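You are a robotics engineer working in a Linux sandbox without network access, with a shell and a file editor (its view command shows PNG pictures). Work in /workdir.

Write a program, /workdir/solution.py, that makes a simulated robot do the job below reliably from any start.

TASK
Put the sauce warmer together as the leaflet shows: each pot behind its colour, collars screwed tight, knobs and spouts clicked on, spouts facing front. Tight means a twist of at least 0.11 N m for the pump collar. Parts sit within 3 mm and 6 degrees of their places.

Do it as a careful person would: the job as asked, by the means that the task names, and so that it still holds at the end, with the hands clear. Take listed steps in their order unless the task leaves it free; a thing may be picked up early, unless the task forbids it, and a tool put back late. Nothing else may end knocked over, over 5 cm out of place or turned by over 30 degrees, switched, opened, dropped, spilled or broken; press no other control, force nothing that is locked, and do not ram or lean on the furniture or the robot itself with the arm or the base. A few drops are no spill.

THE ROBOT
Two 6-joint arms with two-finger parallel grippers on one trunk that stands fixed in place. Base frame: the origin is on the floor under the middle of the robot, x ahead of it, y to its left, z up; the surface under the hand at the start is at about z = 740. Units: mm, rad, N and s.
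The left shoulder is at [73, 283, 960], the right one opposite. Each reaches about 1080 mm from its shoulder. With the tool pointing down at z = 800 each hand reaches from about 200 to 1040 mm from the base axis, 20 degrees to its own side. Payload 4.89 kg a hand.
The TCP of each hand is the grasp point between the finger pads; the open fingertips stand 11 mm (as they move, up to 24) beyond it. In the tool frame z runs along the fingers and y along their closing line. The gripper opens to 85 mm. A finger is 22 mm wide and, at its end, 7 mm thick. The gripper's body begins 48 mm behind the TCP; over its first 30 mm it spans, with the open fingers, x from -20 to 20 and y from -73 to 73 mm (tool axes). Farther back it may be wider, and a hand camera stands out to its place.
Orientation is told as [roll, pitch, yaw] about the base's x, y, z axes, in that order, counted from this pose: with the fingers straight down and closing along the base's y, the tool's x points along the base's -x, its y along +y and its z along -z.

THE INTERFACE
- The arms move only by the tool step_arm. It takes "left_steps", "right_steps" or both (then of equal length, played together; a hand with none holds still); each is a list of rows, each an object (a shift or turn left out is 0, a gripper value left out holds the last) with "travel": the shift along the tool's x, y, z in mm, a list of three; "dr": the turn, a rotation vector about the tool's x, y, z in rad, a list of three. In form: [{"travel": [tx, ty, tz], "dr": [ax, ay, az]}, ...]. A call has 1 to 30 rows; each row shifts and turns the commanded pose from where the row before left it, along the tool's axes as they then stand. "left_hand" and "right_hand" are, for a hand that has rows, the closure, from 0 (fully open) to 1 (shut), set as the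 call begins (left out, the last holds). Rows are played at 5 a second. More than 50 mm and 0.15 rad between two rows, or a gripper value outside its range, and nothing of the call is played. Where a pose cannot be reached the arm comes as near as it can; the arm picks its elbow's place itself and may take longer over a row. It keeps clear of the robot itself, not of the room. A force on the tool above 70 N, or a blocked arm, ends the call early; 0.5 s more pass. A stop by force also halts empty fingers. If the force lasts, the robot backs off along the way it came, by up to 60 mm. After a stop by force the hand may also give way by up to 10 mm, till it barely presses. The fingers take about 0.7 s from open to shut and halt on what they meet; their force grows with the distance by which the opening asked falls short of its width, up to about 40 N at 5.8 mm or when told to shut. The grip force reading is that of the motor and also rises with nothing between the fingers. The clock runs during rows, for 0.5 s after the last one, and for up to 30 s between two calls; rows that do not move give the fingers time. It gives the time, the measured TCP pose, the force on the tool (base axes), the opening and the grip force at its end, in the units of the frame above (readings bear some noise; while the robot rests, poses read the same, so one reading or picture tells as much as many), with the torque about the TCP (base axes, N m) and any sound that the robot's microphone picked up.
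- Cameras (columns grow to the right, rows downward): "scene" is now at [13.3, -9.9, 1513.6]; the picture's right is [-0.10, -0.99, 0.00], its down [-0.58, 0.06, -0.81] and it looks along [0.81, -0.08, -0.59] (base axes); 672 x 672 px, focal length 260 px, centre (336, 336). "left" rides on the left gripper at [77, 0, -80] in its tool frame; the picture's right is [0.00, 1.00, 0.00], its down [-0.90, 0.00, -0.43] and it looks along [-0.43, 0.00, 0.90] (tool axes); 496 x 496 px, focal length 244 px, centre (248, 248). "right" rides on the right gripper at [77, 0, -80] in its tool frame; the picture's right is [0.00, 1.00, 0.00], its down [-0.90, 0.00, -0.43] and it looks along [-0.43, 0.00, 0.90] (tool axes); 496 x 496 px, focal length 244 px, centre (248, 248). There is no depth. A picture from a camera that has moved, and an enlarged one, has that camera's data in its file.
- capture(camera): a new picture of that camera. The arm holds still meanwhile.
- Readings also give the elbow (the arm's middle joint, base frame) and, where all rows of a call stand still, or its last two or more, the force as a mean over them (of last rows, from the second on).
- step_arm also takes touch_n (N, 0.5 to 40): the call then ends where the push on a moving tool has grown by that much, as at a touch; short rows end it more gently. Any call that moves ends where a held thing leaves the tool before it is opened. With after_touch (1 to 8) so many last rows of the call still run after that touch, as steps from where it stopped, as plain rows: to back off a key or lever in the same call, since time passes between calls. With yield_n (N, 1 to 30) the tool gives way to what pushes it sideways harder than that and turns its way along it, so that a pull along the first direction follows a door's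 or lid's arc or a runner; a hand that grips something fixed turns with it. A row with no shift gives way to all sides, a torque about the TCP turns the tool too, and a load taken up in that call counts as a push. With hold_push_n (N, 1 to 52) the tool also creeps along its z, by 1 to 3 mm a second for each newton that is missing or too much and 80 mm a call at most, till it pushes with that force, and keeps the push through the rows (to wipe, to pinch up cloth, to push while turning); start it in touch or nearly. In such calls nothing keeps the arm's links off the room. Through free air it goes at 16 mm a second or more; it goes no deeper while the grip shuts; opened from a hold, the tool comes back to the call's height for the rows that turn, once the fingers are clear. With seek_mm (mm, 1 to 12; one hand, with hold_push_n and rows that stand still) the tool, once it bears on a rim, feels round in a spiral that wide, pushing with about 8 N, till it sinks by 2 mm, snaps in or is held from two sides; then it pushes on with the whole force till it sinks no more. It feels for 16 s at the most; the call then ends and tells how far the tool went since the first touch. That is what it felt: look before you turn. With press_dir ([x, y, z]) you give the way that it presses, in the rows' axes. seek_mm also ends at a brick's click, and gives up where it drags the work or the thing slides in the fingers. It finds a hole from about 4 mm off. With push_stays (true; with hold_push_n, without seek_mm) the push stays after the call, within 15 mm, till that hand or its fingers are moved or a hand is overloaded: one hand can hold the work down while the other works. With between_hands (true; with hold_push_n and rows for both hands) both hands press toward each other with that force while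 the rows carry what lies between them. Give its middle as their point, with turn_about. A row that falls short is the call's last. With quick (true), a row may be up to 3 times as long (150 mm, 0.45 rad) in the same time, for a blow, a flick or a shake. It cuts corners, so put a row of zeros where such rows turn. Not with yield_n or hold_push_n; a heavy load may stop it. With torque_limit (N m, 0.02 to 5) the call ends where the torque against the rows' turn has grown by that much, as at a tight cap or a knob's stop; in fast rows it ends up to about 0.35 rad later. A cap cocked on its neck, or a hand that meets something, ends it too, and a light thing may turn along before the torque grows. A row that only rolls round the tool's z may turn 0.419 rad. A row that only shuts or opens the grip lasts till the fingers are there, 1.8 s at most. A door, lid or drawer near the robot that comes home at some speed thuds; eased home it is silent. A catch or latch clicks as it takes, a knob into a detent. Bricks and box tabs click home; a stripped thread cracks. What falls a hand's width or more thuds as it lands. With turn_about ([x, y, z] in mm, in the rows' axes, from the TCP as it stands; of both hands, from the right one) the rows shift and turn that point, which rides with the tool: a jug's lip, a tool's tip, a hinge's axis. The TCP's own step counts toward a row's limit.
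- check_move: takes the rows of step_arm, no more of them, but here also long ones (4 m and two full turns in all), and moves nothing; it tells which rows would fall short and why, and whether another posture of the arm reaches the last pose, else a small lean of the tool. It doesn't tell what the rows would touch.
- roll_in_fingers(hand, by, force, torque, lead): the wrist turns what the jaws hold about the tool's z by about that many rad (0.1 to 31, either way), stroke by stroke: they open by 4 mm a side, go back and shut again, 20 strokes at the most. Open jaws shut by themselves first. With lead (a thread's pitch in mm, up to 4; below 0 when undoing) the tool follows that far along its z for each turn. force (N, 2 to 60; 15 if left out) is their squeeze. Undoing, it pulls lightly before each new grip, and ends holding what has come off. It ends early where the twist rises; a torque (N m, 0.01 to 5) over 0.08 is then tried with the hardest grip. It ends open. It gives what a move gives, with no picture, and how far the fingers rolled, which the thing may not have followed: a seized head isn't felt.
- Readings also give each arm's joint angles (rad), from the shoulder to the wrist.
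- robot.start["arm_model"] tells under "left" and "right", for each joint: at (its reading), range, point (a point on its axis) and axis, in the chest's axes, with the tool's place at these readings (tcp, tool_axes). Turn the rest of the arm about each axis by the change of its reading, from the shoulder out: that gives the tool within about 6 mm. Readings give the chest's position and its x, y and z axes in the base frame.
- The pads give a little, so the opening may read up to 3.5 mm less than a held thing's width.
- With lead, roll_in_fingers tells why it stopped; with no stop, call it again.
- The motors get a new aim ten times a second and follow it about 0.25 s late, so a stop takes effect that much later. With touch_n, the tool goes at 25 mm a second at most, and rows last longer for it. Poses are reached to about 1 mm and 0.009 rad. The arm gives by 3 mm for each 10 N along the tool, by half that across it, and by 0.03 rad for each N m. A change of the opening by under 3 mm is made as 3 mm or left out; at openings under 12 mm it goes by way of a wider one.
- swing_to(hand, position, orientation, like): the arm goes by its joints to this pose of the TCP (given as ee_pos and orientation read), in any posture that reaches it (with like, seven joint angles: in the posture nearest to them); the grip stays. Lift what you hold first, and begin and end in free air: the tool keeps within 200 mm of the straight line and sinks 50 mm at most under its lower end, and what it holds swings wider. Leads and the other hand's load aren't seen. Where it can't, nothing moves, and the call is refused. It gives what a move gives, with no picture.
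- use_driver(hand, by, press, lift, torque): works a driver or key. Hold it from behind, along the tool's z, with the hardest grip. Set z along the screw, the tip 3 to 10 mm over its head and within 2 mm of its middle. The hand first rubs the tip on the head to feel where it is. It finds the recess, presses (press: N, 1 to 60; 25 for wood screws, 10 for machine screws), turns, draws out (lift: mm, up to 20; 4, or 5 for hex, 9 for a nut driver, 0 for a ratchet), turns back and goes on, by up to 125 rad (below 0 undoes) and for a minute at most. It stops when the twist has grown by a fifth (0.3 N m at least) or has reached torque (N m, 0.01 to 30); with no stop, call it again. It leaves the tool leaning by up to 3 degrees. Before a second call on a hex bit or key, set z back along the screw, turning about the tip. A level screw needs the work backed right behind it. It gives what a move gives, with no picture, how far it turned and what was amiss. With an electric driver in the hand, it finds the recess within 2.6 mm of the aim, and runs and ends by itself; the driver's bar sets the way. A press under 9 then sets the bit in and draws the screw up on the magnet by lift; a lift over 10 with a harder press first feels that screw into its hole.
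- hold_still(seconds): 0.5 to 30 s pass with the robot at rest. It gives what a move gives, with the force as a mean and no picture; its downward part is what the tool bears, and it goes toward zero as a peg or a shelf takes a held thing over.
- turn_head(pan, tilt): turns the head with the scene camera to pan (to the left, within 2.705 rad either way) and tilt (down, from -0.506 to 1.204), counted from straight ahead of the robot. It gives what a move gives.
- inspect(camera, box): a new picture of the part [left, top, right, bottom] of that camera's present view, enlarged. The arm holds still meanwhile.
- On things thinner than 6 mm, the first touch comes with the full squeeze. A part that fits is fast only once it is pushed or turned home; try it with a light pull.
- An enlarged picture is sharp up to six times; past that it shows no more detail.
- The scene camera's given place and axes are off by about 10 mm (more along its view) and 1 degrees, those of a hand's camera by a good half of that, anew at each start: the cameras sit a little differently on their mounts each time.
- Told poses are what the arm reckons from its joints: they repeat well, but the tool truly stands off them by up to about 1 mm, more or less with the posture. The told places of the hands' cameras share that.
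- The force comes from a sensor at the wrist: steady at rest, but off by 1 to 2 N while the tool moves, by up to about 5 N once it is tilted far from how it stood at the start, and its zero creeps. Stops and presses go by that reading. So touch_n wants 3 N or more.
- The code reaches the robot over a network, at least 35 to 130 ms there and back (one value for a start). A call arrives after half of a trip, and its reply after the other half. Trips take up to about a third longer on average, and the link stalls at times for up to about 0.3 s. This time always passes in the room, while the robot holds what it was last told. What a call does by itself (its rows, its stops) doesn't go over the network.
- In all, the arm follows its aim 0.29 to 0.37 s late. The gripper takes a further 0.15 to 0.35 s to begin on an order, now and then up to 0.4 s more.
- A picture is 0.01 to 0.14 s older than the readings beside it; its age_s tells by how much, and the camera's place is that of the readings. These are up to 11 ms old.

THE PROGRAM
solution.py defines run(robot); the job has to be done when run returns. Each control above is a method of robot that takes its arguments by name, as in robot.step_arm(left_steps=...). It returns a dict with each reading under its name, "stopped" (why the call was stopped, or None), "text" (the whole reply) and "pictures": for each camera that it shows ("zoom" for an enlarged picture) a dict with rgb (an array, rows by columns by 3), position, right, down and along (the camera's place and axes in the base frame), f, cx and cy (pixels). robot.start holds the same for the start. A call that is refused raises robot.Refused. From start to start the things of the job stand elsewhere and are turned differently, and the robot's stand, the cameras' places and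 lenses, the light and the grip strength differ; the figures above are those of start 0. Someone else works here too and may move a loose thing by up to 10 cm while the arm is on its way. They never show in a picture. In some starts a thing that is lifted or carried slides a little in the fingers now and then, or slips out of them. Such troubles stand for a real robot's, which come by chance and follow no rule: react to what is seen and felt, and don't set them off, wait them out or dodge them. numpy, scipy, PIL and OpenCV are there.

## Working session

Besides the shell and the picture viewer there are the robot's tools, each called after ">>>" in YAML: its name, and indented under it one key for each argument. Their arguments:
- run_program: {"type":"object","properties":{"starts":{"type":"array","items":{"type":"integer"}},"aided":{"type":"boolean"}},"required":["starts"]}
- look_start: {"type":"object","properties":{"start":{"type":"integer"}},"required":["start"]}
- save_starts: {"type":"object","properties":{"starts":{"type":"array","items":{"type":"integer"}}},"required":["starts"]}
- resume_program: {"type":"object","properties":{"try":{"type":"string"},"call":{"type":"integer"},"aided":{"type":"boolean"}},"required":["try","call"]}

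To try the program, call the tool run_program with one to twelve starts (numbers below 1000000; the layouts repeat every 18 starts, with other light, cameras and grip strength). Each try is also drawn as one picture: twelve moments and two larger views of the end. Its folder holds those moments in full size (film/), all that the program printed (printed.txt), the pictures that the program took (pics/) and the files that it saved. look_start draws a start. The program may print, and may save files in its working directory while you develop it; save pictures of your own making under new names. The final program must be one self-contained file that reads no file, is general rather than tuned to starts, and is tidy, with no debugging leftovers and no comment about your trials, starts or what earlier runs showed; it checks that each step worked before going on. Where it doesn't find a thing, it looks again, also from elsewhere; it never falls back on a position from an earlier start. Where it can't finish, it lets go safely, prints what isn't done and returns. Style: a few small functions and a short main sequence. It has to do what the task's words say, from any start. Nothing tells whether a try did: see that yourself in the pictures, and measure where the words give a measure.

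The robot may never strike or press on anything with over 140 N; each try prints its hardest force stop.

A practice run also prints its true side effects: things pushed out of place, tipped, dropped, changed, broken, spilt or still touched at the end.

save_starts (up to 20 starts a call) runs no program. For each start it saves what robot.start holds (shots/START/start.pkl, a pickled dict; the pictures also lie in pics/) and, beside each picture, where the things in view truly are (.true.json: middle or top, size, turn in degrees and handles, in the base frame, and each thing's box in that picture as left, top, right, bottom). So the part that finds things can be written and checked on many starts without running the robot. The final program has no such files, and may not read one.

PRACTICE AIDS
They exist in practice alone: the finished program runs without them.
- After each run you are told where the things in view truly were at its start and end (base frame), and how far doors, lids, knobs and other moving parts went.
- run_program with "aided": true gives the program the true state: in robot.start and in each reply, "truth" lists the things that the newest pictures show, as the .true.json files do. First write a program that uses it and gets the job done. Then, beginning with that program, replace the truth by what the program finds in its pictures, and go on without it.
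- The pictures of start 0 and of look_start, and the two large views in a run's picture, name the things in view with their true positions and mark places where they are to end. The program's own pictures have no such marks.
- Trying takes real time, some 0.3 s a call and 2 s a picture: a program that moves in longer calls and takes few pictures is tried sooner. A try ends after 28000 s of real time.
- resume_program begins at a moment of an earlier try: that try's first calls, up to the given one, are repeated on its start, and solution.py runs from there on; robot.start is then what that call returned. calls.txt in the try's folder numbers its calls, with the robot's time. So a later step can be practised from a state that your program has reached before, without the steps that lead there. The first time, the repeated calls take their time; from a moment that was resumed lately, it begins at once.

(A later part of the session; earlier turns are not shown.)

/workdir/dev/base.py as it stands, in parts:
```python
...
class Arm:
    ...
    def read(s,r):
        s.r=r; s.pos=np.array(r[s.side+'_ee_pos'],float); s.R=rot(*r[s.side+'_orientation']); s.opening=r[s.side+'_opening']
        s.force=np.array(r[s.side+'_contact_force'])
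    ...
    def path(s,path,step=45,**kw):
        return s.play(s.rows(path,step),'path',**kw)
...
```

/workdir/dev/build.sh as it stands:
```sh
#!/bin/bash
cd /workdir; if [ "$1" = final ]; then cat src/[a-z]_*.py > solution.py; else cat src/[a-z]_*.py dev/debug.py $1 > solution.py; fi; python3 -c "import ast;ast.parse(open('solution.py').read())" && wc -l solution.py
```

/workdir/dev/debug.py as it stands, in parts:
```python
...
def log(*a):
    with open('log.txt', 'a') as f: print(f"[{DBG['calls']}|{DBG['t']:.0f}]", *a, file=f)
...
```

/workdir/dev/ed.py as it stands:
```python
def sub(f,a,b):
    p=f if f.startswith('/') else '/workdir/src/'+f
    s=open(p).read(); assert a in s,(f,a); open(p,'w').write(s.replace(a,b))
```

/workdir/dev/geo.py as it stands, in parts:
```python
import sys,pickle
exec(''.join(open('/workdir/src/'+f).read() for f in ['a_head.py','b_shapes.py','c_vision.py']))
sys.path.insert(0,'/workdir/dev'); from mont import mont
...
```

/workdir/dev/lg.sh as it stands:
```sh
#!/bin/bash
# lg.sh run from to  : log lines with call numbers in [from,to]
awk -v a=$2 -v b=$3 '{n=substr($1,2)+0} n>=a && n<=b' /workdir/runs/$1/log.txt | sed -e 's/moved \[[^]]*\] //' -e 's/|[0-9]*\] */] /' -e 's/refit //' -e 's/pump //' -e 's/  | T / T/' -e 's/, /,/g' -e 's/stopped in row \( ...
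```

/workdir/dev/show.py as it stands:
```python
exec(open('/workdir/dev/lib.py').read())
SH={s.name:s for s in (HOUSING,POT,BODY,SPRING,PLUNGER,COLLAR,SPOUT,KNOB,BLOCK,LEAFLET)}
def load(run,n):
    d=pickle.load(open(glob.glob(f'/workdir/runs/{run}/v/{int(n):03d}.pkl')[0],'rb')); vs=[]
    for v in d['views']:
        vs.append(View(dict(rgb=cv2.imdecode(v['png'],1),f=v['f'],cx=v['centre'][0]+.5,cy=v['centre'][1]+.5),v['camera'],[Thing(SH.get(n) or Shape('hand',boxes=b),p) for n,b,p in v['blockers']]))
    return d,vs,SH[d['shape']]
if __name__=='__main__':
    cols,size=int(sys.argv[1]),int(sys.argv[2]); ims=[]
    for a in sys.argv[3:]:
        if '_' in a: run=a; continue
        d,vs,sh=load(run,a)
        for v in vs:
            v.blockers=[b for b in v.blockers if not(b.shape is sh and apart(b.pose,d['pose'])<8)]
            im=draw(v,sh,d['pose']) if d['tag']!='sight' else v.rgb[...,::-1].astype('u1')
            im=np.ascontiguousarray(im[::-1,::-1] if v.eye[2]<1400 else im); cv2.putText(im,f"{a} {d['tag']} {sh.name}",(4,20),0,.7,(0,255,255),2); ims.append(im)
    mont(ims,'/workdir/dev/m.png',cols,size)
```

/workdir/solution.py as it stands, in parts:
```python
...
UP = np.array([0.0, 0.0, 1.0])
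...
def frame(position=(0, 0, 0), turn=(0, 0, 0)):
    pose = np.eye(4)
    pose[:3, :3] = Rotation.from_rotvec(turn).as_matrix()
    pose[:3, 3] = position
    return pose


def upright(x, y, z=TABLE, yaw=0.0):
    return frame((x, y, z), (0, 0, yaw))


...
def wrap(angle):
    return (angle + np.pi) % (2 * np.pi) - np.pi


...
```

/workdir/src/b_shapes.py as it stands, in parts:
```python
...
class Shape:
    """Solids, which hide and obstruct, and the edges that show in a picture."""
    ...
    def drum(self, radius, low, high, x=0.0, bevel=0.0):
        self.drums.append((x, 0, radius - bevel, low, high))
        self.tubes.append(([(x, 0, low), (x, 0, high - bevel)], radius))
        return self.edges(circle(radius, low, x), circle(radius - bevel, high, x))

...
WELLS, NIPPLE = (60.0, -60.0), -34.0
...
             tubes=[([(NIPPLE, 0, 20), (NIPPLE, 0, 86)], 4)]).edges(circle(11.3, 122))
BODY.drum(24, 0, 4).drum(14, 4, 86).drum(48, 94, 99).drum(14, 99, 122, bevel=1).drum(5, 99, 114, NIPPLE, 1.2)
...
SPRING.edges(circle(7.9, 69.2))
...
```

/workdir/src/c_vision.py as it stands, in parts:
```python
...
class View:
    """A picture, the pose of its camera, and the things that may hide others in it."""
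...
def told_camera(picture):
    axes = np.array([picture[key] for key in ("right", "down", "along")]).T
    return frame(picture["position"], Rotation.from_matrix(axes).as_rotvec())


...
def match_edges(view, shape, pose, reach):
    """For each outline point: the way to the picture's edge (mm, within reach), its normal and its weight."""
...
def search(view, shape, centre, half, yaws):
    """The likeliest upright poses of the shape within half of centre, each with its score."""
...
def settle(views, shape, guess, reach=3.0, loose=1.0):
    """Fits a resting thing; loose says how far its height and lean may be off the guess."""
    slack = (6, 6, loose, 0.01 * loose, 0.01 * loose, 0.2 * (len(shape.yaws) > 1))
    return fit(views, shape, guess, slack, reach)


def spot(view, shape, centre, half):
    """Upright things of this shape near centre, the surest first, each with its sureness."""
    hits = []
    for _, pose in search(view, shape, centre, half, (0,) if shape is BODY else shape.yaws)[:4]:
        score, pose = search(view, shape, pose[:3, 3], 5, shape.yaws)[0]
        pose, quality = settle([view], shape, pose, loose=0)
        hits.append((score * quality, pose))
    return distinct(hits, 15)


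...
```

View /workdir/runs/013_start9/film.png

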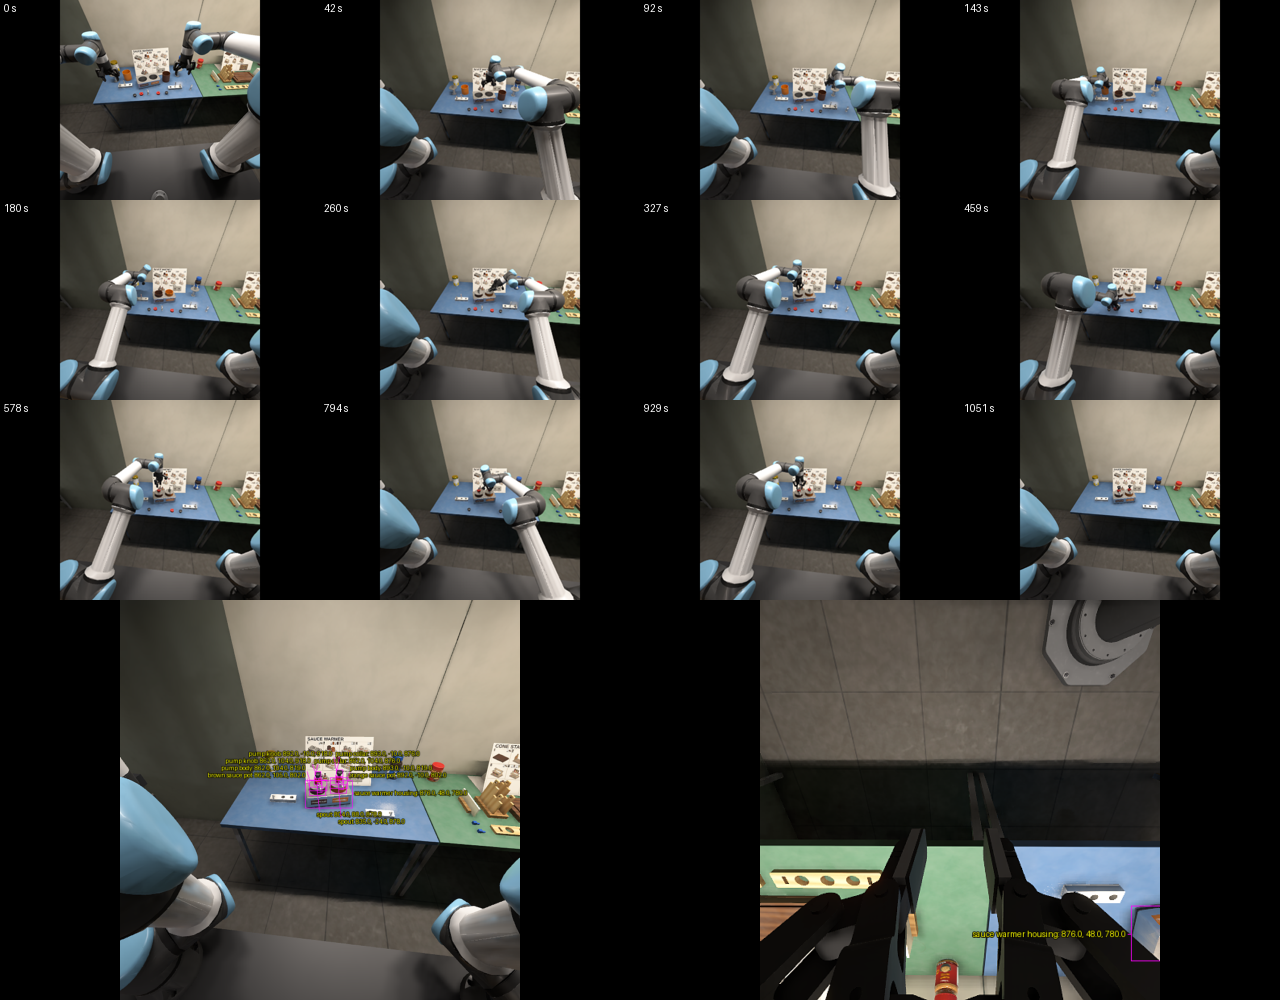

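```bash
cd /workdir
python3 - <<'E'
import sys; sys.path.insert(0,'/workdir/dev'); from ed import sub
sub('b_shapes.py','SPRING = Shape(','''OUTLET = Shape("outlet", step=1.5, drums=list(BODY.drums)).drum(5, 99, 114, NIPPLE, 1.2)
SPRING = Shape(''')
sub('c_vision.py','def spot(view','''def orient(view, pose):
    """The pump body's pose, turned to where the picture shows its outlet nipple."""
    def support(turned):
        _, _, gaps, weights = match_edges(view, OUTLET, turned, 1.0)
        return np.sum(np.sqrt(weights) * np.exp(-gaps ** 2))

    return max((pose @ frame(turn=yaw * UP) for yaw in np.arange(0, 2 * np.pi, 0.035)), key=support)


def spot(view''')
E
cat > dev/t4.py <<'E'
exec(open('/workdir/dev/show.py').read().split("if __name__")[0])
def scan(view,pose):
    ys=np.arange(0,2*np.pi,.035); sc=[]
    for y in ys:
        _,_,g,w=match_edges(view,OUTLET,upright(*pose[:3,3],y),1.0); sc.append(np.sum(np.sqrt(w)*np.exp(-g**2)))
    sc=np.array(sc); b=sc.argmax(); return ys[b],sc[b],sc[abs(wrap(ys-ys[b]))>.4].max()
out=[]
for s in range(18,27):
    D=pickle.load(open(f'/workdir/runs/011_start{s}/data.pkl','rb'))
    for c,yaw in {(tuple(t['centre']),t['yaw']) for t in D['truth'] if 'pump body' in t['name']}:
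        cc,p=min(D['tiles'],key=lambda t:max(abs(t[0][0]-c[0]),abs(t[0][1]-c[1]))); v=View(p,told_camera(p))
        pose=search(v,BODY,np.r_[c[:2],740],40,(0,))[0][1]; pose,q=settle([v],BODY,pose,loose=2)
        y,a,b=scan(v,pose); out.append(f'{np.degrees(wrap(y-np.radians(yaw+90))):.0f}:{a:.0f}/{b:.0f}')
print(*out); out=[]
import re
for run in ('013_start0','013_start9'):
    for l in open(f'/workdir/runs/{run}/log.txt'):
        m=re.search(r'(?:refit|see_held) pump body (\d+) .* T d.* y(-?\d+)',l)
        if m and int(m[1])<75:
            d,vs,sh=load(run,m[1]); vs[0].blockers=[b for b in vs[0].blockers if b.shape is not BODY]; y,a,b=scan(vs[0],d['pose']); out.append(f'{m[1]}={np.degrees(wrap(y-np.radians(int(m[2])))):.0f}:{a:.0f}/{b:.0f}')
print(*out)
E
python3 dev/t4.py
```

```text
2:20/11 1:31/15 -1:30/11 2:24/8 7:14/10 -3:28/13 1:26/11 -0:35/11 -1:25/8 -43:12/12 -3:25/14 2:26/14 0:20/13 -0:18/12 5:23/10 -3:26/14 1:31/12 -2:32/11
22=-0:34/11 23=-0:21/10 24=128:22/14 26=0:32/12 27=0:32/12 28=0:33/13 29=-1:32/10 30=-1:33/17 31=1:34/18 33=-0:34/11 34=-0:30/12 35=-0:31/12 36=-0:29/12 37=-0:32/11 22=-1:29/14 23=-1:29/19 24=6:23/22 26=-1:41/19 27=-1:39/11 28=0:41/10 29=1:33/13 30=1:31/20 31=88:19/18 33=-0:37/19 34=-0:38/12 35=0:35/14 36=0:32/13 37=0:32/13 41=0:42/13 45=0:36/11 49=0:41/11 54=0:37/11 59=0:41/18 62=0:37/14 64=-108:18/12 66=-1:36/14 68=-109:17/12 70=0:34/15 72=-113:18/12 74=0:37/15
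```

```bash
cd /workdir; ls; wc -l src/*.py dev/*.py; cat src/a_head.py src/b_shapes.py
```

```text
dev
pics
runs
shots
solution.py
src
start0
   80 src/a_head.py
  120 src/b_shapes.py
  229 src/c_vision.py
  113 src/d_arm.py
  136 src/e_plan.py
  150 src/f_survey.py
  220 src/g_work.py
  122 dev/base.py
   29 dev/cal0.py
   91 dev/debug.py
   22 dev/e1.py
   18 dev/e2.py
   27 dev/e3.py
   33 dev/e4.py
   24 dev/e5.py
   30 dev/e6.py
   30 dev/e7.py
   24 dev/e8.py
   14 dev/e9.py
    3 dev/ed.py
   61 dev/geo.py
   25 dev/kin0.py
    9 dev/lib.py
   16 dev/mont.py
   12 dev/rect.py
   17 dev/show.py
   12 dev/t1.py
   37 dev/t2.py
   12 dev/t3.py
   21 dev/t4.py
 1737 total
"""Puts the sauce warmer together: pots, pump bodies, springs, plungers, collars, spouts, knobs."""
from dataclasses import dataclass, field, replace
from functools import cached_property, lru_cache
from itertools import permutations, product

import cv2
import numpy as np
from scipy.spatial.transform import Rotation

TABLE = 740.0
CRUISE = TABLE + 135    # whatever travels stays above this
HOVER = 35              # a part waits so far above its place while the hand looks
SURE = 0.38             # least sureness for a thing found by a search
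GOOD = 0.55             # least share of an outline that has to lie on edges
UP = np.array([0.0, 0.0, 1.0])


class Trouble(Exception):
    """A step did not work."""


# ---------------------------------------------------------------- poses (4 x 4 matrices)

def frame(position=(0, 0, 0), turn=(0, 0, 0)):
    pose = np.eye(4)
    pose[:3, :3] = Rotation.from_rotvec(turn).as_matrix()
    pose[:3, 3] = position
    return pose


def upright(x, y, z=TABLE, yaw=0.0):
    return frame((x, y, z), (0, 0, yaw))


def apply(pose, points):
    return np.asarray(points, float) @ pose[:3, :3].T + pose[:3, 3]


def inv(pose):
    return np.linalg.inv(pose)


def shifted(pose, by):
    return frame(by) @ pose


def raised(pose, by):
    return shifted(pose, by * UP)


def spun(pose, centre, angle):
    """The pose turned about the vertical through centre."""
    return upright(*centre[:2], 0, angle) @ upright(-centre[0], -centre[1], 0) @ pose


def yaw_of(pose):
    return np.arctan2(pose[1, 0] - pose[0, 1], pose[0, 0] + pose[1, 1])


def lean_of(pose):
    return np.arccos(np.clip(pose[2, 2], -1, 1))


def turn_of(pose):
    return Rotation.from_matrix(pose[:3, :3]).as_rotvec()


def apart(a, b):
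    """Distance on the level between two poses."""
    return np.hypot(*(a[:2, 3] - b[:2, 3]))


def wrap(angle):
    return (angle + np.pi) % (2 * np.pi) - np.pi


def unit(v):
    return v / np.maximum(np.linalg.norm(v, axis=-1, keepdims=True), 1e-9)




# ---------------------------------------------------------------- shapes (mm, foot at the origin, front toward -x)

@dataclass(eq=False)
class Shape:
    """Solids, which hide and obstruct, and the edges that show in a picture."""
    name: str
    middle: tuple = (0, 0, 0)
    step: float = 2.0                            # spacing of the points on its edges
    yaws: tuple = (0,)                           # turns under which it is looked for; one if it is round
    drums: list = field(default_factory=list)    # x, y, radius, low, high
    boxes: list = field(default_factory=list)    # low corner, high corner
    lines: list = field(default_factory=list)    # sharp edges
    tubes: list = field(default_factory=list)    # axis, radius
    grain: list = field(default_factory=list)    # edges that are only roughly in place

    def drum(self, radius, low, high, x=0.0, bevel=0.0):
        self.drums.append((x, 0, radius - bevel, low, high))
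        self.tubes.append(([(x, 0, low), (x, 0, high - bevel)], radius))
        return self.edges(circle(radius, low, x), circle(radius - bevel, high, x))

    def edges(self, *lines):
        self.lines += lines
        return self

    @cached_property
    def solids(self):
        """Points on the surface of each solid."""
        drums = [np.vstack([circle(radius, z, x, y)[::4] for z in spaced(low, high, 12)])
                 for x, y, radius, low, high in self.drums]
        return drums + [np.array([p for p in product(*map(spaced, low, high)) if np.isclose(p, [low, high]).any()])
                        for low, high in self.boxes]

    @cached_property
    def cloud(self):
        return np.vstack(self.solids)


def spaced(low, high, most=8):
    return np.linspace(low, high, min(int(np.ceil((high - low) / most)), 14) + 1)


def circle(radius, z, x=0.0, y=0.0, arc=(0, 2 * np.pi)):
    angles = np.linspace(*arc, 145)
    return np.c_[x + radius * np.cos(angles), y + radius * np.sin(angles), np.full(145, z)]


def panel(low, high):
    """The rectangle that spans y between two opposite corners."""
    return [low, (low[0], high[1], low[2]), high, (high[0], low[1], high[2]), low]


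def resample(line, step):
    """Evenly spaced points on a line of points, and the line's direction at each."""
    line = np.asarray(line, float)
    legs = np.diff(line, axis=0)
    ends = np.r_[0, np.cumsum(np.linalg.norm(legs, axis=1))]
    count = max(2, int(ends[-1] / step))
    at = (np.arange(count) + 0.5) * ends[-1] / count
    leg = np.searchsorted(ends, at) - 1
    tangents = unit(legs[leg])
    return line[leg] + (at - ends[leg])[:, None] * tangents, tangents


WELLS, NIPPLE = (60.0, -60.0), -34.0
ASKEW, ANY = tuple(np.linspace(-0.56, 0.56, 15)), tuple(np.arange(24) * np.pi / 12)
HOUSING = Shape("housing", (0, 0, 60), 3, ASKEW, boxes=[((-68.6, -124, 0), (68, 124, 76.7))]).edges(
    *(line for y in WELLS for line in (circle(48.15, 80, y=y), circle(46, 76.7, y=y, arc=(-1.3, 1.3)),
                                       panel((-68.7, y - 44.9, 30.2), (-68.7, y + 44.9, 61.3)))))
POT = Shape("pot", (0, 0, 90), 3, drums=[(0, 0, 43, 0, 100)], tubes=[([(0, 0, 10), (0, 0, 100)], 44.9)]).edges(
    circle(44.9, 100), circle(41.55, 100), circle(42.5, 0))
BODY = Shape("pump body", (0, 0, 105), 2, ANY, drums=[(0, 0, 40, 86, 94)],
             tubes=[([(NIPPLE, 0, 20), (NIPPLE, 0, 86)], 4)]).edges(circle(11.3, 122))
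BODY.drum(24, 0, 4).drum(14, 4, 86).drum(48, 94, 99).drum(14, 99, 122, bevel=1).drum(5, 99, 114, NIPPLE, 1.2)
OUTLET = Shape("outlet", step=1.5, drums=list(BODY.drums)).drum(5, 99, 114, NIPPLE, 1.2)
SPRING = Shape("spring", (0, 0, 55), 2.5, grain=[circle(9.5, z) for z in range(7, 66, 6)]).drum(9.4, 0.8, 69.2)
SPRING.edges(circle(7.9, 69.2))
PLUNGER = Shape("plunger", (0, 0, 65), 1.5).drum(9.85, 0, 28).drum(5, 28, 85, bevel=1.2)
COLLAR = Shape("collar", (0, 0, 10), 1.5).drum(19.1, 0, 16).edges(circle(5.45, 16))
SPOUT = Shape("spout", (0, 0, 15), 1.5, ANY, boxes=[((-52, -3, 33), (0, 3, 39))],
              tubes=[([(0, 0, 24), (0, 0, 28), (-2.5, 0, 33.7), (-8, 0, 36), (-46, 0, 36), (-52, 0, 33.5), (-55.5, 0, 25)], 4.4)]
              ).drum(8.95, 0, 20)
KNOB = Shape("knob", (0, 0, 16), 1.5, drums=[(0, 0, 11, 23, 25.3)]).drum(10.85, 0, 14).drum(17, 14, 23)
BLOCK = Shape("draining block", (0, 0, 24), 3, ASKEW, boxes=[((-22, -75, 0), (22, 75, 24))]).edges(
    panel((-22.1, -75.1, 24), (22.1, 75.1, 24)), circle(10.75, 24), [(-22, -75, 1), (-22, 75, 1)])
LEAFLET = Shape("leaflet", (75, 0, 130), 8, ASKEW[4:11],
                boxes=[((15 * i, -210, 0), (200, 210, 26.5 * (i + 1))) for i in range(10)]).edges(
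    panel((0, -210, 1), (149, 210, 264)))


def fingertip(width):
    """How far the fingertips stand beyond the TCP at this opening."""
    return np.sqrt(57.15 ** 2 - (width / 2 - 5.5) ** 2) - 32.8


@lru_cache
def hand_shape(least, most, whole=True):
    """The hand, or its fingers alone, in the tool frame, with the room taken between two openings."""
    end = fingertip(least)
    boxes = [((-20, -73, -90), (20, 73, -48)), ((58, -35, -130), (100, 35, -82)), ((-55, -40, -240), (40, 40, -88))] * whole
    for half, thick, back, front in ((11, 7, end - 6, end), (11, 14, end - 40, end - 6), (18, 26, -48, end - 40)):
        near, far = least / 2, most / 2 + thick
        boxes += [((-half, near, back), (half, far, front)), ((-half, -far, back), (half, -near, front))]
    return Shape("hand", boxes=boxes)


@dataclass(eq=False)
class Thing:
    shape: Shape
    pose: np.ndarray
    colour: np.ndarray = None

    @property
    def cloud(self):
        return apply(self.pose, self.shape.cloud)

    @property
    def place(self):
        return self.pose[:3, 3]
```

```bash
cd /workdir; cat src/c_vision.py
```

```text
# ---------------------------------------------------------------- seeing

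class View:
    """A picture, the pose of its camera, and the things that may hide others in it."""

    def __init__(self, picture, camera, blockers=()):
        self.camera, self.blockers = camera, list(blockers)
        self.f = picture["f"]
        self.centre = np.array([picture["cx"], picture["cy"]]) - 0.5
        self.rgb = picture["rgb"].astype(np.float32)
        self.image = cv2.GaussianBlur(np.sqrt(self.rgb + 10), (0, 0), 0.8)

    @property
    def eye(self):
        return self.camera[:3, 3]

    def project(self, points):
        local = (points - self.eye) @ self.camera[:3, :3]
        return self.centre + self.f * local[..., :2] / np.maximum(local[..., 2:], 1)

    def scale(self, points):
        """Pixels for each mm at these points."""
        return self.f / np.maximum((points - self.eye) @ self.camera[:3, 2], 1)

    def shows(self, pixels, margin=3):
        return ((pixels > margin) & (pixels < np.array(self.rgb.shape[1::-1]) - margin)).all(-1)

    def normals(self, points, tangents):
        along = unit(self.project(points + 0.05 * tangents) - self.project(points))
        return along[..., ::-1] * [1, -1]


def told_camera(picture):
    axes = np.array([picture[key] for key in ("right", "down", "along")]).T
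    return frame(picture["position"], Rotation.from_matrix(axes).as_rotvec())


def sample(image, pixels):
    pixels = pixels.astype(np.float32)
    return cv2.remap(image, pixels[..., 0], pixels[..., 1], cv2.INTER_LINEAR, borderMode=cv2.BORDER_REPLICATE)


def hidden(shape, eye, points):
    """Which points the shape's solids hide from the eye (all in the shape's frame)."""
    rays = eye - points
    rays = np.where(np.abs(rays) < 1e-6, 1e-6, rays)
    result = np.zeros(len(points), bool)
    for x, y, radius, low, high in shape.drums:
        offset, flat = points[:, :2] - (x, y), (rays[:, :2] ** 2).sum(1)
        middle = -(offset * rays[:, :2]).sum(1) / flat
        half = np.sqrt(np.maximum(middle ** 2 - ((offset ** 2).sum(1) - (radius - 0.3) ** 2) / flat, 0))
        ends = (np.array([[low + 0.3], [high - 0.3]]) - points[:, 2]) / rays[:, 2]
        result |= (np.maximum(middle - half, ends.min(0)).clip(0) < np.minimum(middle + half, ends.max(0)).clip(None, 1))
    for low, high in shape.boxes:
        ends = (np.array([np.add(low, 0.3), np.subtract(high, 0.3)])[:, None] - points) / rays
        result |= ends.min(0).max(1).clip(0) < ends.max(0).min(1).clip(None, 1)
    return result


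def outline(shape, eye, step, extra=()):
    """Points on the edges that the eye sees, and their directions (all in the shape's frame)."""
    curves = shape.lines + list(extra)
    for line, radius in shape.tubes:
        line = resample(line, step)[0]
        along = unit(np.gradient(line, axis=0))
        side = np.cross(along, eye - line)
        near = radius / np.linalg.norm(side, axis=1, keepdims=True).clip(radius)
        curves += [line + radius * (near * unit(np.cross(side, along)) + way * np.sqrt(1 - near ** 2) * unit(side))
                   for way in (1, -1)]
    points, tangents = (np.concatenate(part) for part in zip(*(resample(curve, step) for curve in curves)))
    seen = ~hidden(shape, eye, points)
    return points[seen], tangents[seen]


def visible_edges(view, shape, pose, step):
    points, tangents = outline(shape, apply(inv(pose), view.eye), step)
    points, tangents = apply(pose, points), tangents @ pose[:3, :3].T
    seen = view.shows(view.project(points))
    for other in view.blockers:
        seen &= ~hidden(other.shape, apply(inv(other.pose), view.eye), apply(inv(other.pose), points))
    return points[seen], tangents[seen]


def match_edges(view, shape, pose, reach):
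    """For each outline point: the way to the picture's edge (mm, within reach), its normal and its weight."""
    points, tangents = visible_edges(view, shape, pose, shape.step)
    if len(points) < 12:
        return points[:0], points[:0], np.zeros(0), np.zeros(0)
    pixels, normals, scale = view.project(points), view.normals(points, tangents), view.scale(points)
    span = max(3, int(np.ceil(reach * np.median(scale))))
    offsets = np.arange(-span - 2, span + 3)
    across = pixels[:, None] + offsets[:, None] * normals[:, None]
    along = normals[:, None, ::-1] * [1, -1] * max(3, 0.8 * shape.step * np.median(scale))
    profile = np.mean([sample(view.image, across + k * along) for k in np.linspace(-1, 1, 7)], 0)
    slope = np.linalg.norm(profile[:, 2:] - profile[:, :-2], axis=2)
    before, peak, after = slope[:, :-2], slope[:, 1:-1], slope[:, 2:]
    strength = peak / (peak + 0.35) * ((peak >= before) & (peak >= after))
    best = (strength * np.exp(-0.7 * (offsets[2:-2] / span) ** 2)).argmax(1)
    before, peak, after, strength = (a[np.arange(len(best)), best] for a in (before, peak, after, strength))
    gap = best - span + np.clip(0.5 * (after - before) / np.maximum(2 * peak - before - after, 1e-6), -0.5, 0.5)
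    ways = unit(np.cross(tangents, points - view.eye))
    gain = ((view.project(points + 0.1 * ways) - pixels) * normals).sum(1) * 10
    return points, ways, gap / gain, strength ** 2


def fit(views, shape, guess, slack, reach=3.0, mount_slack=None):
    """Fits the shape's outline to the pictures. slack says how far the pose may be from the guess (three
    shifts and three turns, in the guess's axes); with mount_slack the camera's mounting is fitted too.
    Returns the pose and the share of the outline that lies on edges."""
    pivot = guess @ frame(shape.middle)
    prior = 1 / np.square(np.r_[slack, np.full(6, 1e-9) if mount_slack is None else mount_slack] + 1e-9)
    cameras, change, pose = [view.camera for view in views], np.zeros(12), guess
    finest = np.median([1.2 / view.scale(pivot[:3, 3]) for view in views]).clip(0.25)
    for reach in np.r_[np.geomspace(max(reach, 2 * finest), 2 * finest, 7), 2 * finest]:
        rows, gaps, weights = [], [], []
        for view in views:
            points, ways, gap, weight = match_edges(view, shape, pose, reach)
            own = [ways, np.cross(points - apply(pose, shape.middle), ways)]
            cam = [-ways, -np.cross(points - view.eye, ways)]
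            rows.append(np.hstack([a @ guess[:3, :3] for a in own] + [a @ view.camera[:3, :3] for a in cam]))
            gaps.append(gap)
            weights.append(weight)
        rows, gaps, weights = np.vstack(rows), np.concatenate(gaps), np.concatenate(weights)
        if not len(gaps):
            return guess, 0.0
        step = np.zeros(12)
        for width in (reach, reach / 2, reach / 3):
            trust = weights / (1 + ((gaps - rows @ step) / width) ** 2) ** 2 / (4 * finest * reach)
            step = np.linalg.solve(rows.T * trust @ rows + np.diag(prior), rows.T @ (trust * gaps) - prior * change)
        change += step
        pose = pivot @ frame(change[:3], change[3:6]) @ frame(-np.array(shape.middle))
        for view, camera in zip(views, cameras):
            view.camera = camera @ frame(change[6:9], change[9:])
    return pose, float(np.mean((np.abs(gaps - rows @ step) < 1.2 * finest) & (weights > 0.1)))




@lru_cache(2)
def edge_evidence(view, blur):
    """For eight directions: how surely an edge with that normal lies within blur pixels."""
    gx, gy = (cv2.Sobel(view.image, cv2.CV_32F, *order) / 4 for order in ((1, 0), (0, 1)))
    xx, yy, xy = (cv2.GaussianBlur((a * b).sum(2), (0, 0), 0.7) for a, b in ((gx, gx), (gy, gy), (gx, gy)))
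    power = xx + yy + 1e-6
    disc = cv2.getStructuringElement(cv2.MORPH_ELLIPSE, (2 * blur + 1,) * 2)
    agreement = [((xx - yy) * np.cos(a) + 2 * xy * np.sin(a)) / power for a in np.arange(8) * np.pi / 4]
    maps = np.array([cv2.dilate((power / (power + 0.3) * a.clip(0) ** 3).astype(np.float32), disc) for a in agreement])
    return maps - 0.4 * np.roll(maps, 4, axis=0)


def search(view, shape, centre, half, yaws):
    """The likeliest upright poses of the shape within half of centre, each with its score."""
    grid, patch = 1.3 * shape.step, min(half, 60)
    evidence = edge_evidence(view, int(np.ceil(0.5 * grid * view.scale(centre))))
    shifts = np.array([(x, y, 0) for x, y in product(np.arange(-patch, patch, grid), repeat=2)])
    steps = (np.arange(np.ceil(half / patch)) - (np.ceil(half / patch) - 1) / 2) * 2 * patch
    hits = []
    for dx, dy, yaw in product(steps, steps, yaws):
        pose = upright(centre[0] + dx, centre[1] + dy, centre[2], yaw)
        points, tangents = outline(shape, apply(inv(pose), view.eye), 2.5 * shape.step, shape.grain)
        points = apply(pose, points)
        normals = view.normals(points, tangents @ pose[:3, :3].T)
        channel = np.round(np.arctan2(normals[:, 1], normals[:, 0]) * 8 / np.pi).astype(int) % 8
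        pixels = view.project(points + shifts[:, None])
        columns, rows = np.round(pixels).astype(int).clip(0, len(view.rgb) - 1).transpose(2, 0, 1)
        scores = (evidence[channel, rows, columns] * view.shows(pixels)).mean(1)
        hits += [(scores[i], shifted(pose, shifts[i])) for i in np.argsort(-scores)[:60:3]]
    return distinct(hits, 15)


def distinct(hits, distance):
    """The (score, pose) pairs from the best down, without those near a better one."""
    kept = []
    for score, pose in sorted(hits, key=lambda hit: -hit[0])[:300]:
        if all(apart(pose, other) > distance for _, other in kept):
            kept.append((score, pose))
    return kept


def settle(views, shape, guess, reach=3.0, loose=1.0):
    """Fits a resting thing; loose says how far its height and lean may be off the guess."""
    slack = (6, 6, loose, 0.01 * loose, 0.01 * loose, 0.2 * (len(shape.yaws) > 1))
    return fit(views, shape, guess, slack, reach)


def orient(view, pose):
    """The pump body's pose, turned to where the picture shows its outlet nipple."""
    def support(turned):
        _, _, gaps, weights = match_edges(view, OUTLET, turned, 1.0)
        return np.sum(np.sqrt(weights) * np.exp(-gaps ** 2))

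    return max((pose @ frame(turn=yaw * UP) for yaw in np.arange(0, 2 * np.pi, 0.035)), key=support)


def spot(view, shape, centre, half):
    """Upright things of this shape near centre, the surest first, each with its sureness."""
    hits = []
    for _, pose in search(view, shape, centre, half, (0,) if shape is BODY else shape.yaws)[:4]:
        score, pose = search(view, shape, pose[:3, 3], 5, shape.yaws)[0]
        pose, quality = settle([view], shape, pose, loose=0)
        hits.append((score * quality, pose))
    return distinct(hits, 15)


def colour_at(view, points):
    return np.log(np.median(sample(view.rgb, view.project(points)[None])[0], 0) + 5)


class Camera:
    """Takes enlarged pictures; its owner keeps camera (its pose) up to date."""

    def __init__(self, robot, name, picture):
        self.robot, self.name, self.first = robot, name, picture

    def look(self, points, blockers=(), margin=8):
        whole, size = View(self.first, self.camera), len(self.first["rgb"])
        pixels, margin = whole.project(points), margin * whole.scale(points.mean(0))
        low, high = (pixels.min(0) - margin).clip(0, size), (pixels.max(0) + margin).clip(0, size)
        side = int(np.clip(max(high - low), size / 10, size))
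        left, top = (int(edge) for edge in ((low + high - side) / 2).clip(0, size - side))
        reply = self.robot.inspect(camera=self.name, box=[left, top, left + side, top + side])
        return View(reply["pictures"]["zoom"], self.camera, blockers)


class Head(Camera):
    def __init__(self, robot):
        robot.turn_head(pan=0.1, tilt=0.72)
        super().__init__(robot, "scene", robot.capture(camera="scene")["pictures"]["scene"])
        self.camera = told_camera(self.first)
```

```bash
cd /workdir; cat src/d_arm.py src/e_plan.py
```

```text
# ---------------------------------------------------------------- the arms

def tool_pose(tips, yaw, tilt, width):
    """The tool with its fingertips at tips, closing on the level and leaning forward by tilt."""
    return frame(tips, yaw * UP) @ frame(turn=(0, np.pi - tilt, 0)) @ frame((0, 0, -fingertip(width)))


def facing(pose):
    """The tool's yaw."""
    return np.arctan2(-pose[0, 1], pose[1, 1])


def between(start, end, stride):
    """Poses from start (left out) to end; the tool turns by way of facing forward."""
    swing = facing(end) - facing(start)
    swing = swing if abs(wrap(swing)) > 0.5 else wrap(swing)
    rest = turn_of(inv(start) @ upright(0, 0, 0, -swing) @ end)
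    shift = end[:3, 3] - start[:3, 3]
    count = int(max(np.linalg.norm(shift) / stride, (abs(swing) + np.linalg.norm(rest)) / 0.14)) + 1
    return [shifted(spun(start @ frame(turn=rest * s), start[:3, 3], swing * s), shift * s)
            for s in np.arange(1, count + 1) / count]


class Arm(Camera):
    def __init__(self, robot, side):
        super().__init__(robot, side, robot.start["pictures"][side])
        self.sign = 1 if side == "left" else -1
        self.shoulder = np.array([60, 420 * self.sign, 960])
        self.home = tool_pose((380, 600 * self.sign, 1030), 0, 0, 0)
        self.held, self.hold, self.heard = None, None, ""
        self.note(robot.start)
        self.mount = inv(self.pose) @ told_camera(self.first)

    def note(self, reply):
        turn = Rotation.from_euler("xyz", reply[self.name + "_orientation"]).as_rotvec()
        self.pose = frame(reply[self.name + "_ee_pos"], turn) @ frame(turn=(0, np.pi, 0))
        self.opening, self.push = int(reply[self.name + "_opening"]), reply[self.name + "_contact_force"][2]
        self.heard += reply["text"]
        if self.held:
            self.held.pose = self.pose @ self.hold

    @property
    def camera(self):
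        return self.pose @ self.mount

    @property
    def fingers(self):
        return Thing(hand_shape(self.opening, self.opening + 1, False), self.pose)

    def heading(self, point):
        return np.arctan2(*(point - self.shoulder)[1::-1])

    def slack(self, pose):
        """By how many mm the arm could still stretch at this tool pose; below 0 it is out of reach."""
        along = pose[:3, 2]
        wrist = pose[:3, 3] - 242 * along - self.shoulder
        plane = np.arctan2(wrist[1], wrist[0]) + self.sign * np.arcsin(min(1, 134 / np.hypot(*wrist[:2])))
        ahead = np.array([np.cos(plane), np.sin(plane), 0])
        link = unit(np.cross(along, np.cross(UP, ahead)))
        roll = np.arctan2(np.cross(link, pose[:3, 0]) @ along, -link @ pose[:3, 0])
        if abs(roll) > 2.85 or abs(facing(pose)) > 2.85:
            return -1
        return 806 - np.hypot((wrist - 100 * link) @ ahead, wrist[2] - 100 * link[2])

    def play(self, rows, **options):
        """Plays the rows and tells whether they were stopped."""
        for first in range(0, len(rows), 30):
            reply = self.robot.step_arm(**{self.name + "_steps": rows[first:first + 30]}, **options)
            self.note(reply)
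            if reply["stopped"]:
                return True
        return False

    def move(self, *goals, stride=40, **options):
        """Goes straight from goal to goal and tells whether it was stopped."""
        rows, at = [], self.pose
        for goal in goals:
            for pose in between(at, goal, stride):
                step = inv(at) @ pose
                rows.append({"travel": step[:3, 3].round(1).tolist(), "dr": turn_of(step).tolist()})
                at = at @ frame(rows[-1]["travel"], rows[-1]["dr"])
        return self.play(rows + [{}], **options)

    def go(self, *goals, stride=40):
        """Moves through free air."""
        if self.move(*goals, stride=stride) or np.linalg.norm((self.pose - goals[-1])[:3, 3]) > 12:
            raise Trouble("the arm did not get where it was sent")

    def feel(self, goal, force=4):
        """Moves slowly until the goal or a touch, and tells whether it touched."""
        return self.move(goal, stride=3, touch_n=force)

    def ease(self):
        """Takes the push off."""
        if self.push > 3:
            self.move(raised(self.pose, 0.5 * self.push), stride=4)

    def grip(self, width):
        self.play([{}], **{self.name + "_hand": float(np.clip(1 - width / 85, 0, 1))})

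    def take(self, thing):
        self.held, self.hold = thing, inv(self.pose) @ thing.pose

    def release(self, width):
        self.ease()
        self.held = None
        self.grip(width)

    def carrying(self, pose):
        """The tool pose that brings the held thing to this pose."""
        return pose @ inv(self.hold)


# ---------------------------------------------------------------- planning

class Relief:
    """The heights of the things on the table, each widened by a margin."""
    CORNER, SIZE = np.array([100, -1000]), (2000, 1300)

    def __init__(self, things, margin, above=0.0):
        self.heights = np.full(self.SIZE, TABLE, np.float32)
        solids = [apply(thing.pose, solid) for thing in things for solid in thing.shape.solids]
        for solid in sorted(solids, key=lambda points: points[:, 2].max()):
            hull, top = cv2.convexHull(np.round(solid[:, :2] - self.CORNER).astype(np.int32)), solid[:, 2].max() + above
            cv2.fillConvexPoly(self.heights, hull, top)
            cv2.polylines(self.heights, [hull], True, top, 2 * margin)

    def headroom(self, points):
        x, y = np.round(points[:, :2] - self.CORNER).astype(int).clip(0, np.array(self.SIZE[::-1]) - 1).T
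        return points[:, 2] - self.heights[y, x]


class Room:
    """Judges tool poses among these things; the hand has to come near those that are close."""

    def __init__(self, things, close):
        self.tight = Relief(things, 2, 0.5)
        self.wide = Relief([thing for thing in things if thing not in close], 16, 10)

    def cost(self, arm, pose, hand, rise):
        """What speaks against this pose and the rise from it; infinite if it cannot be taken."""
        slack = min(arm.slack(pose), arm.slack(raised(pose, rise)))
        points = apply(pose, hand.cloud)
        if slack < 0 or self.tight.headroom(points).min() < 0:
            return np.inf
        crowding = np.sqrt(np.mean(self.wide.headroom(points) < 0))
        sideways = abs(wrap(facing(pose) - arm.heading(pose[:3, 3])))
        return 4 * crowding + max(0, 1 - slack / 30) + 0.12 * sideways + 0.5 * np.arccos(min(1, -pose[2, 2]))


def route(arm, goal, things):
    """Poses that lead up, over all things and down to the goal."""
    relief = Relief([thing for thing in things if thing is not arm.held], 25)
    cloud = hand_shape(arm.opening, arm.opening).cloud
    if arm.held:
        cloud = np.vstack([cloud, apply(arm.hold, arm.held.shape.cloud)])
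    line = [arm.pose] + between(arm.pose, goal, 38)
    for bow in (0, 50, 100, 160):
        way = [shifted(pose, (-bow * np.sin(np.pi * i / (len(line) - 1)), 0, 0)) for i, pose in enumerate(line)]
        need = np.array([pose[2, 3] + max(18 - relief.headroom(points).min(), CRUISE - points[:, 2].min())
                         for pose in way for points in [apply(pose, cloud)]])
        level = np.minimum(np.maximum.accumulate(need), np.maximum.accumulate(need[::-1])[::-1])
        level = np.maximum(level, np.linspace(max(level[0], arm.pose[2, 3]), max(level[-1], goal[2, 3]), len(way)))
        way = [raised(pose, z - pose[2, 3]) for pose, z in zip(way, level)]
        if min(map(arm.slack, way[1:])) > -8:
            return [way[0], *way, way[-1], goal]
    raise Trouble("there is no clear way for the arm")


@dataclass
class Step:
    """How one kind of part is held and where it goes."""
    shape: Shape
    width: float         # between the pads
    gape: float          # opening before and after
    low: float           # lowest point of the fingers above the part's foot
    into: Shape          # the part that takes it
    mouth: tuple         # where they first meet, on that part
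    depth: float         # how far the hand then brings it down
    push: float          # N
    sinks: float = 0.0   # how much further down it ends
    aside: float = 0.0   # of the grip from the part's axis

    def grasp(self, yaw, tilt, side=1):
        """The tool pose in the part's frame."""
        ahead = 10 * np.tan(tilt) * bool(self.aside)
        tips = (ahead, side * self.aside, self.low + 11 * abs(np.sin(tilt)))
        return upright(0, 0, 0, yaw) @ tool_pose(tips, 0, tilt, self.width)


STEPS = {step.shape: step for step in (
    Step(POT, 4, 28, 75, HOUSING, (0, 0, 80), 68, 10, aside=43),
    Step(BODY, 28, 42, 101.5, POT, (0, 0, 100), 94, 14),
    Step(SPRING, 19, 40, 52, BODY, (0, 0, 122), 49, 4, sinks=69),
    Step(PLUNGER, 10, 34, 58, BODY, (0, 0, 122), 48, 5),
    Step(COLLAR, 38, 54, 3, PLUNGER, (0, 0, 85), 43, 6, sinks=6),
    Step(SPOUT, 18, 34, 6, BODY, (NIPPLE, 0, 114), 15, 25),
    Step(KNOB, 34, 52, 6, PLUNGER, (0, 0, 85), 12, 25))}
TILTS = (0, 0.12, 0.25, 0.38, 0.5, 0.62, 0.75)


@dataclass
class Plan:
    cost: float
    arm: Arm
    part: Thing
    grasp: np.ndarray    # the tool in the part's frame
    spin: float          # by how much the part arrives turned from its goal


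def plan_transfer(arms, things, part, goal, close=()):
    """The best way to bring the part to the goal."""
    step, others = STEPS[part.shape], [thing for thing in things if thing is not part]
    there, here = Room(others, close), Room(others + [part] * (not step.aside), [part])
    rise = max(step.depth + HOVER, CRUISE - goal[2, 3])
    opened, opening = hand_shape(step.gape, step.gape), hand_shape(step.width, step.gape)
    yaws = np.array(ANY)
    spins = wrap(yaws - yaws[:, None])
    turning = {BODY: 2 + abs(spins), SPOUT: np.inf}.get(part.shape, 0.03 * abs(spins))
    plans = []
    for arm, tilt, side in product(arms, TILTS, (1, -1)[:1 + bool(step.aside)]):
        grasps = [step.grasp(yaw, tilt, side) for yaw in yaws]
        picks = [here.cost(arm, part.pose @ grasp, opened, CRUISE - part.place[2]) for grasp in grasps]
        puts = [there.cost(arm, goal @ grasp, opening, rise) for grasp in grasps]
        costs = np.add.outer(picks, puts) + np.where(abs(spins) < 0.01, 0, turning)
        pick, put = np.unravel_index(costs.argmin(), costs.shape)
        plans.append(Plan(costs[pick, put], arm, part, grasps[pick], spins[pick, put]))
    return min(plans, key=lambda plan: plan.cost)


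def plan_stroke(arms, things, close, part, low, by):
    """The arm, its grasp and the angle for turning a seated part as far toward by as one stroke can."""
    step = replace(STEPS[part.shape], low=low)
    start, sweep = Room(things, close), Room([thing for thing in things if thing is not part], close)
    hand, pace = hand_shape(step.gape, step.gape), 0.2 * np.sign(by)
    strokes = []
    for arm, tilt in product(arms, TILTS[:5]):
        grasps = [step.grasp(arm.heading(part.place) + pace * i - yaw_of(part.pose), tilt) for i in range(-13, 14)]
        costs = np.array([sweep.cost(arm, part.pose @ grasp, hand, 75) for grasp in grasps] + [np.inf])
        for i, grasp in enumerate(grasps):
            angle = min(abs(by), 0.2 * (np.isinf(costs[i:]).argmax() - 1))
            if angle > 0 and np.isfinite(start.cost(arm, part.pose @ grasp, hand, 0)):
                cost = costs[i:i + int(angle / 0.2) + 1].mean() + 3 * tilt - 1.5 * np.log(angle)
                strokes.append((cost, arm, grasp, angle * np.sign(by)))
    if not strokes:
        raise Trouble(f"there is no room to turn the {part.shape.name}")
    return min(strokes, key=lambda stroke: stroke[0])[1:]
```

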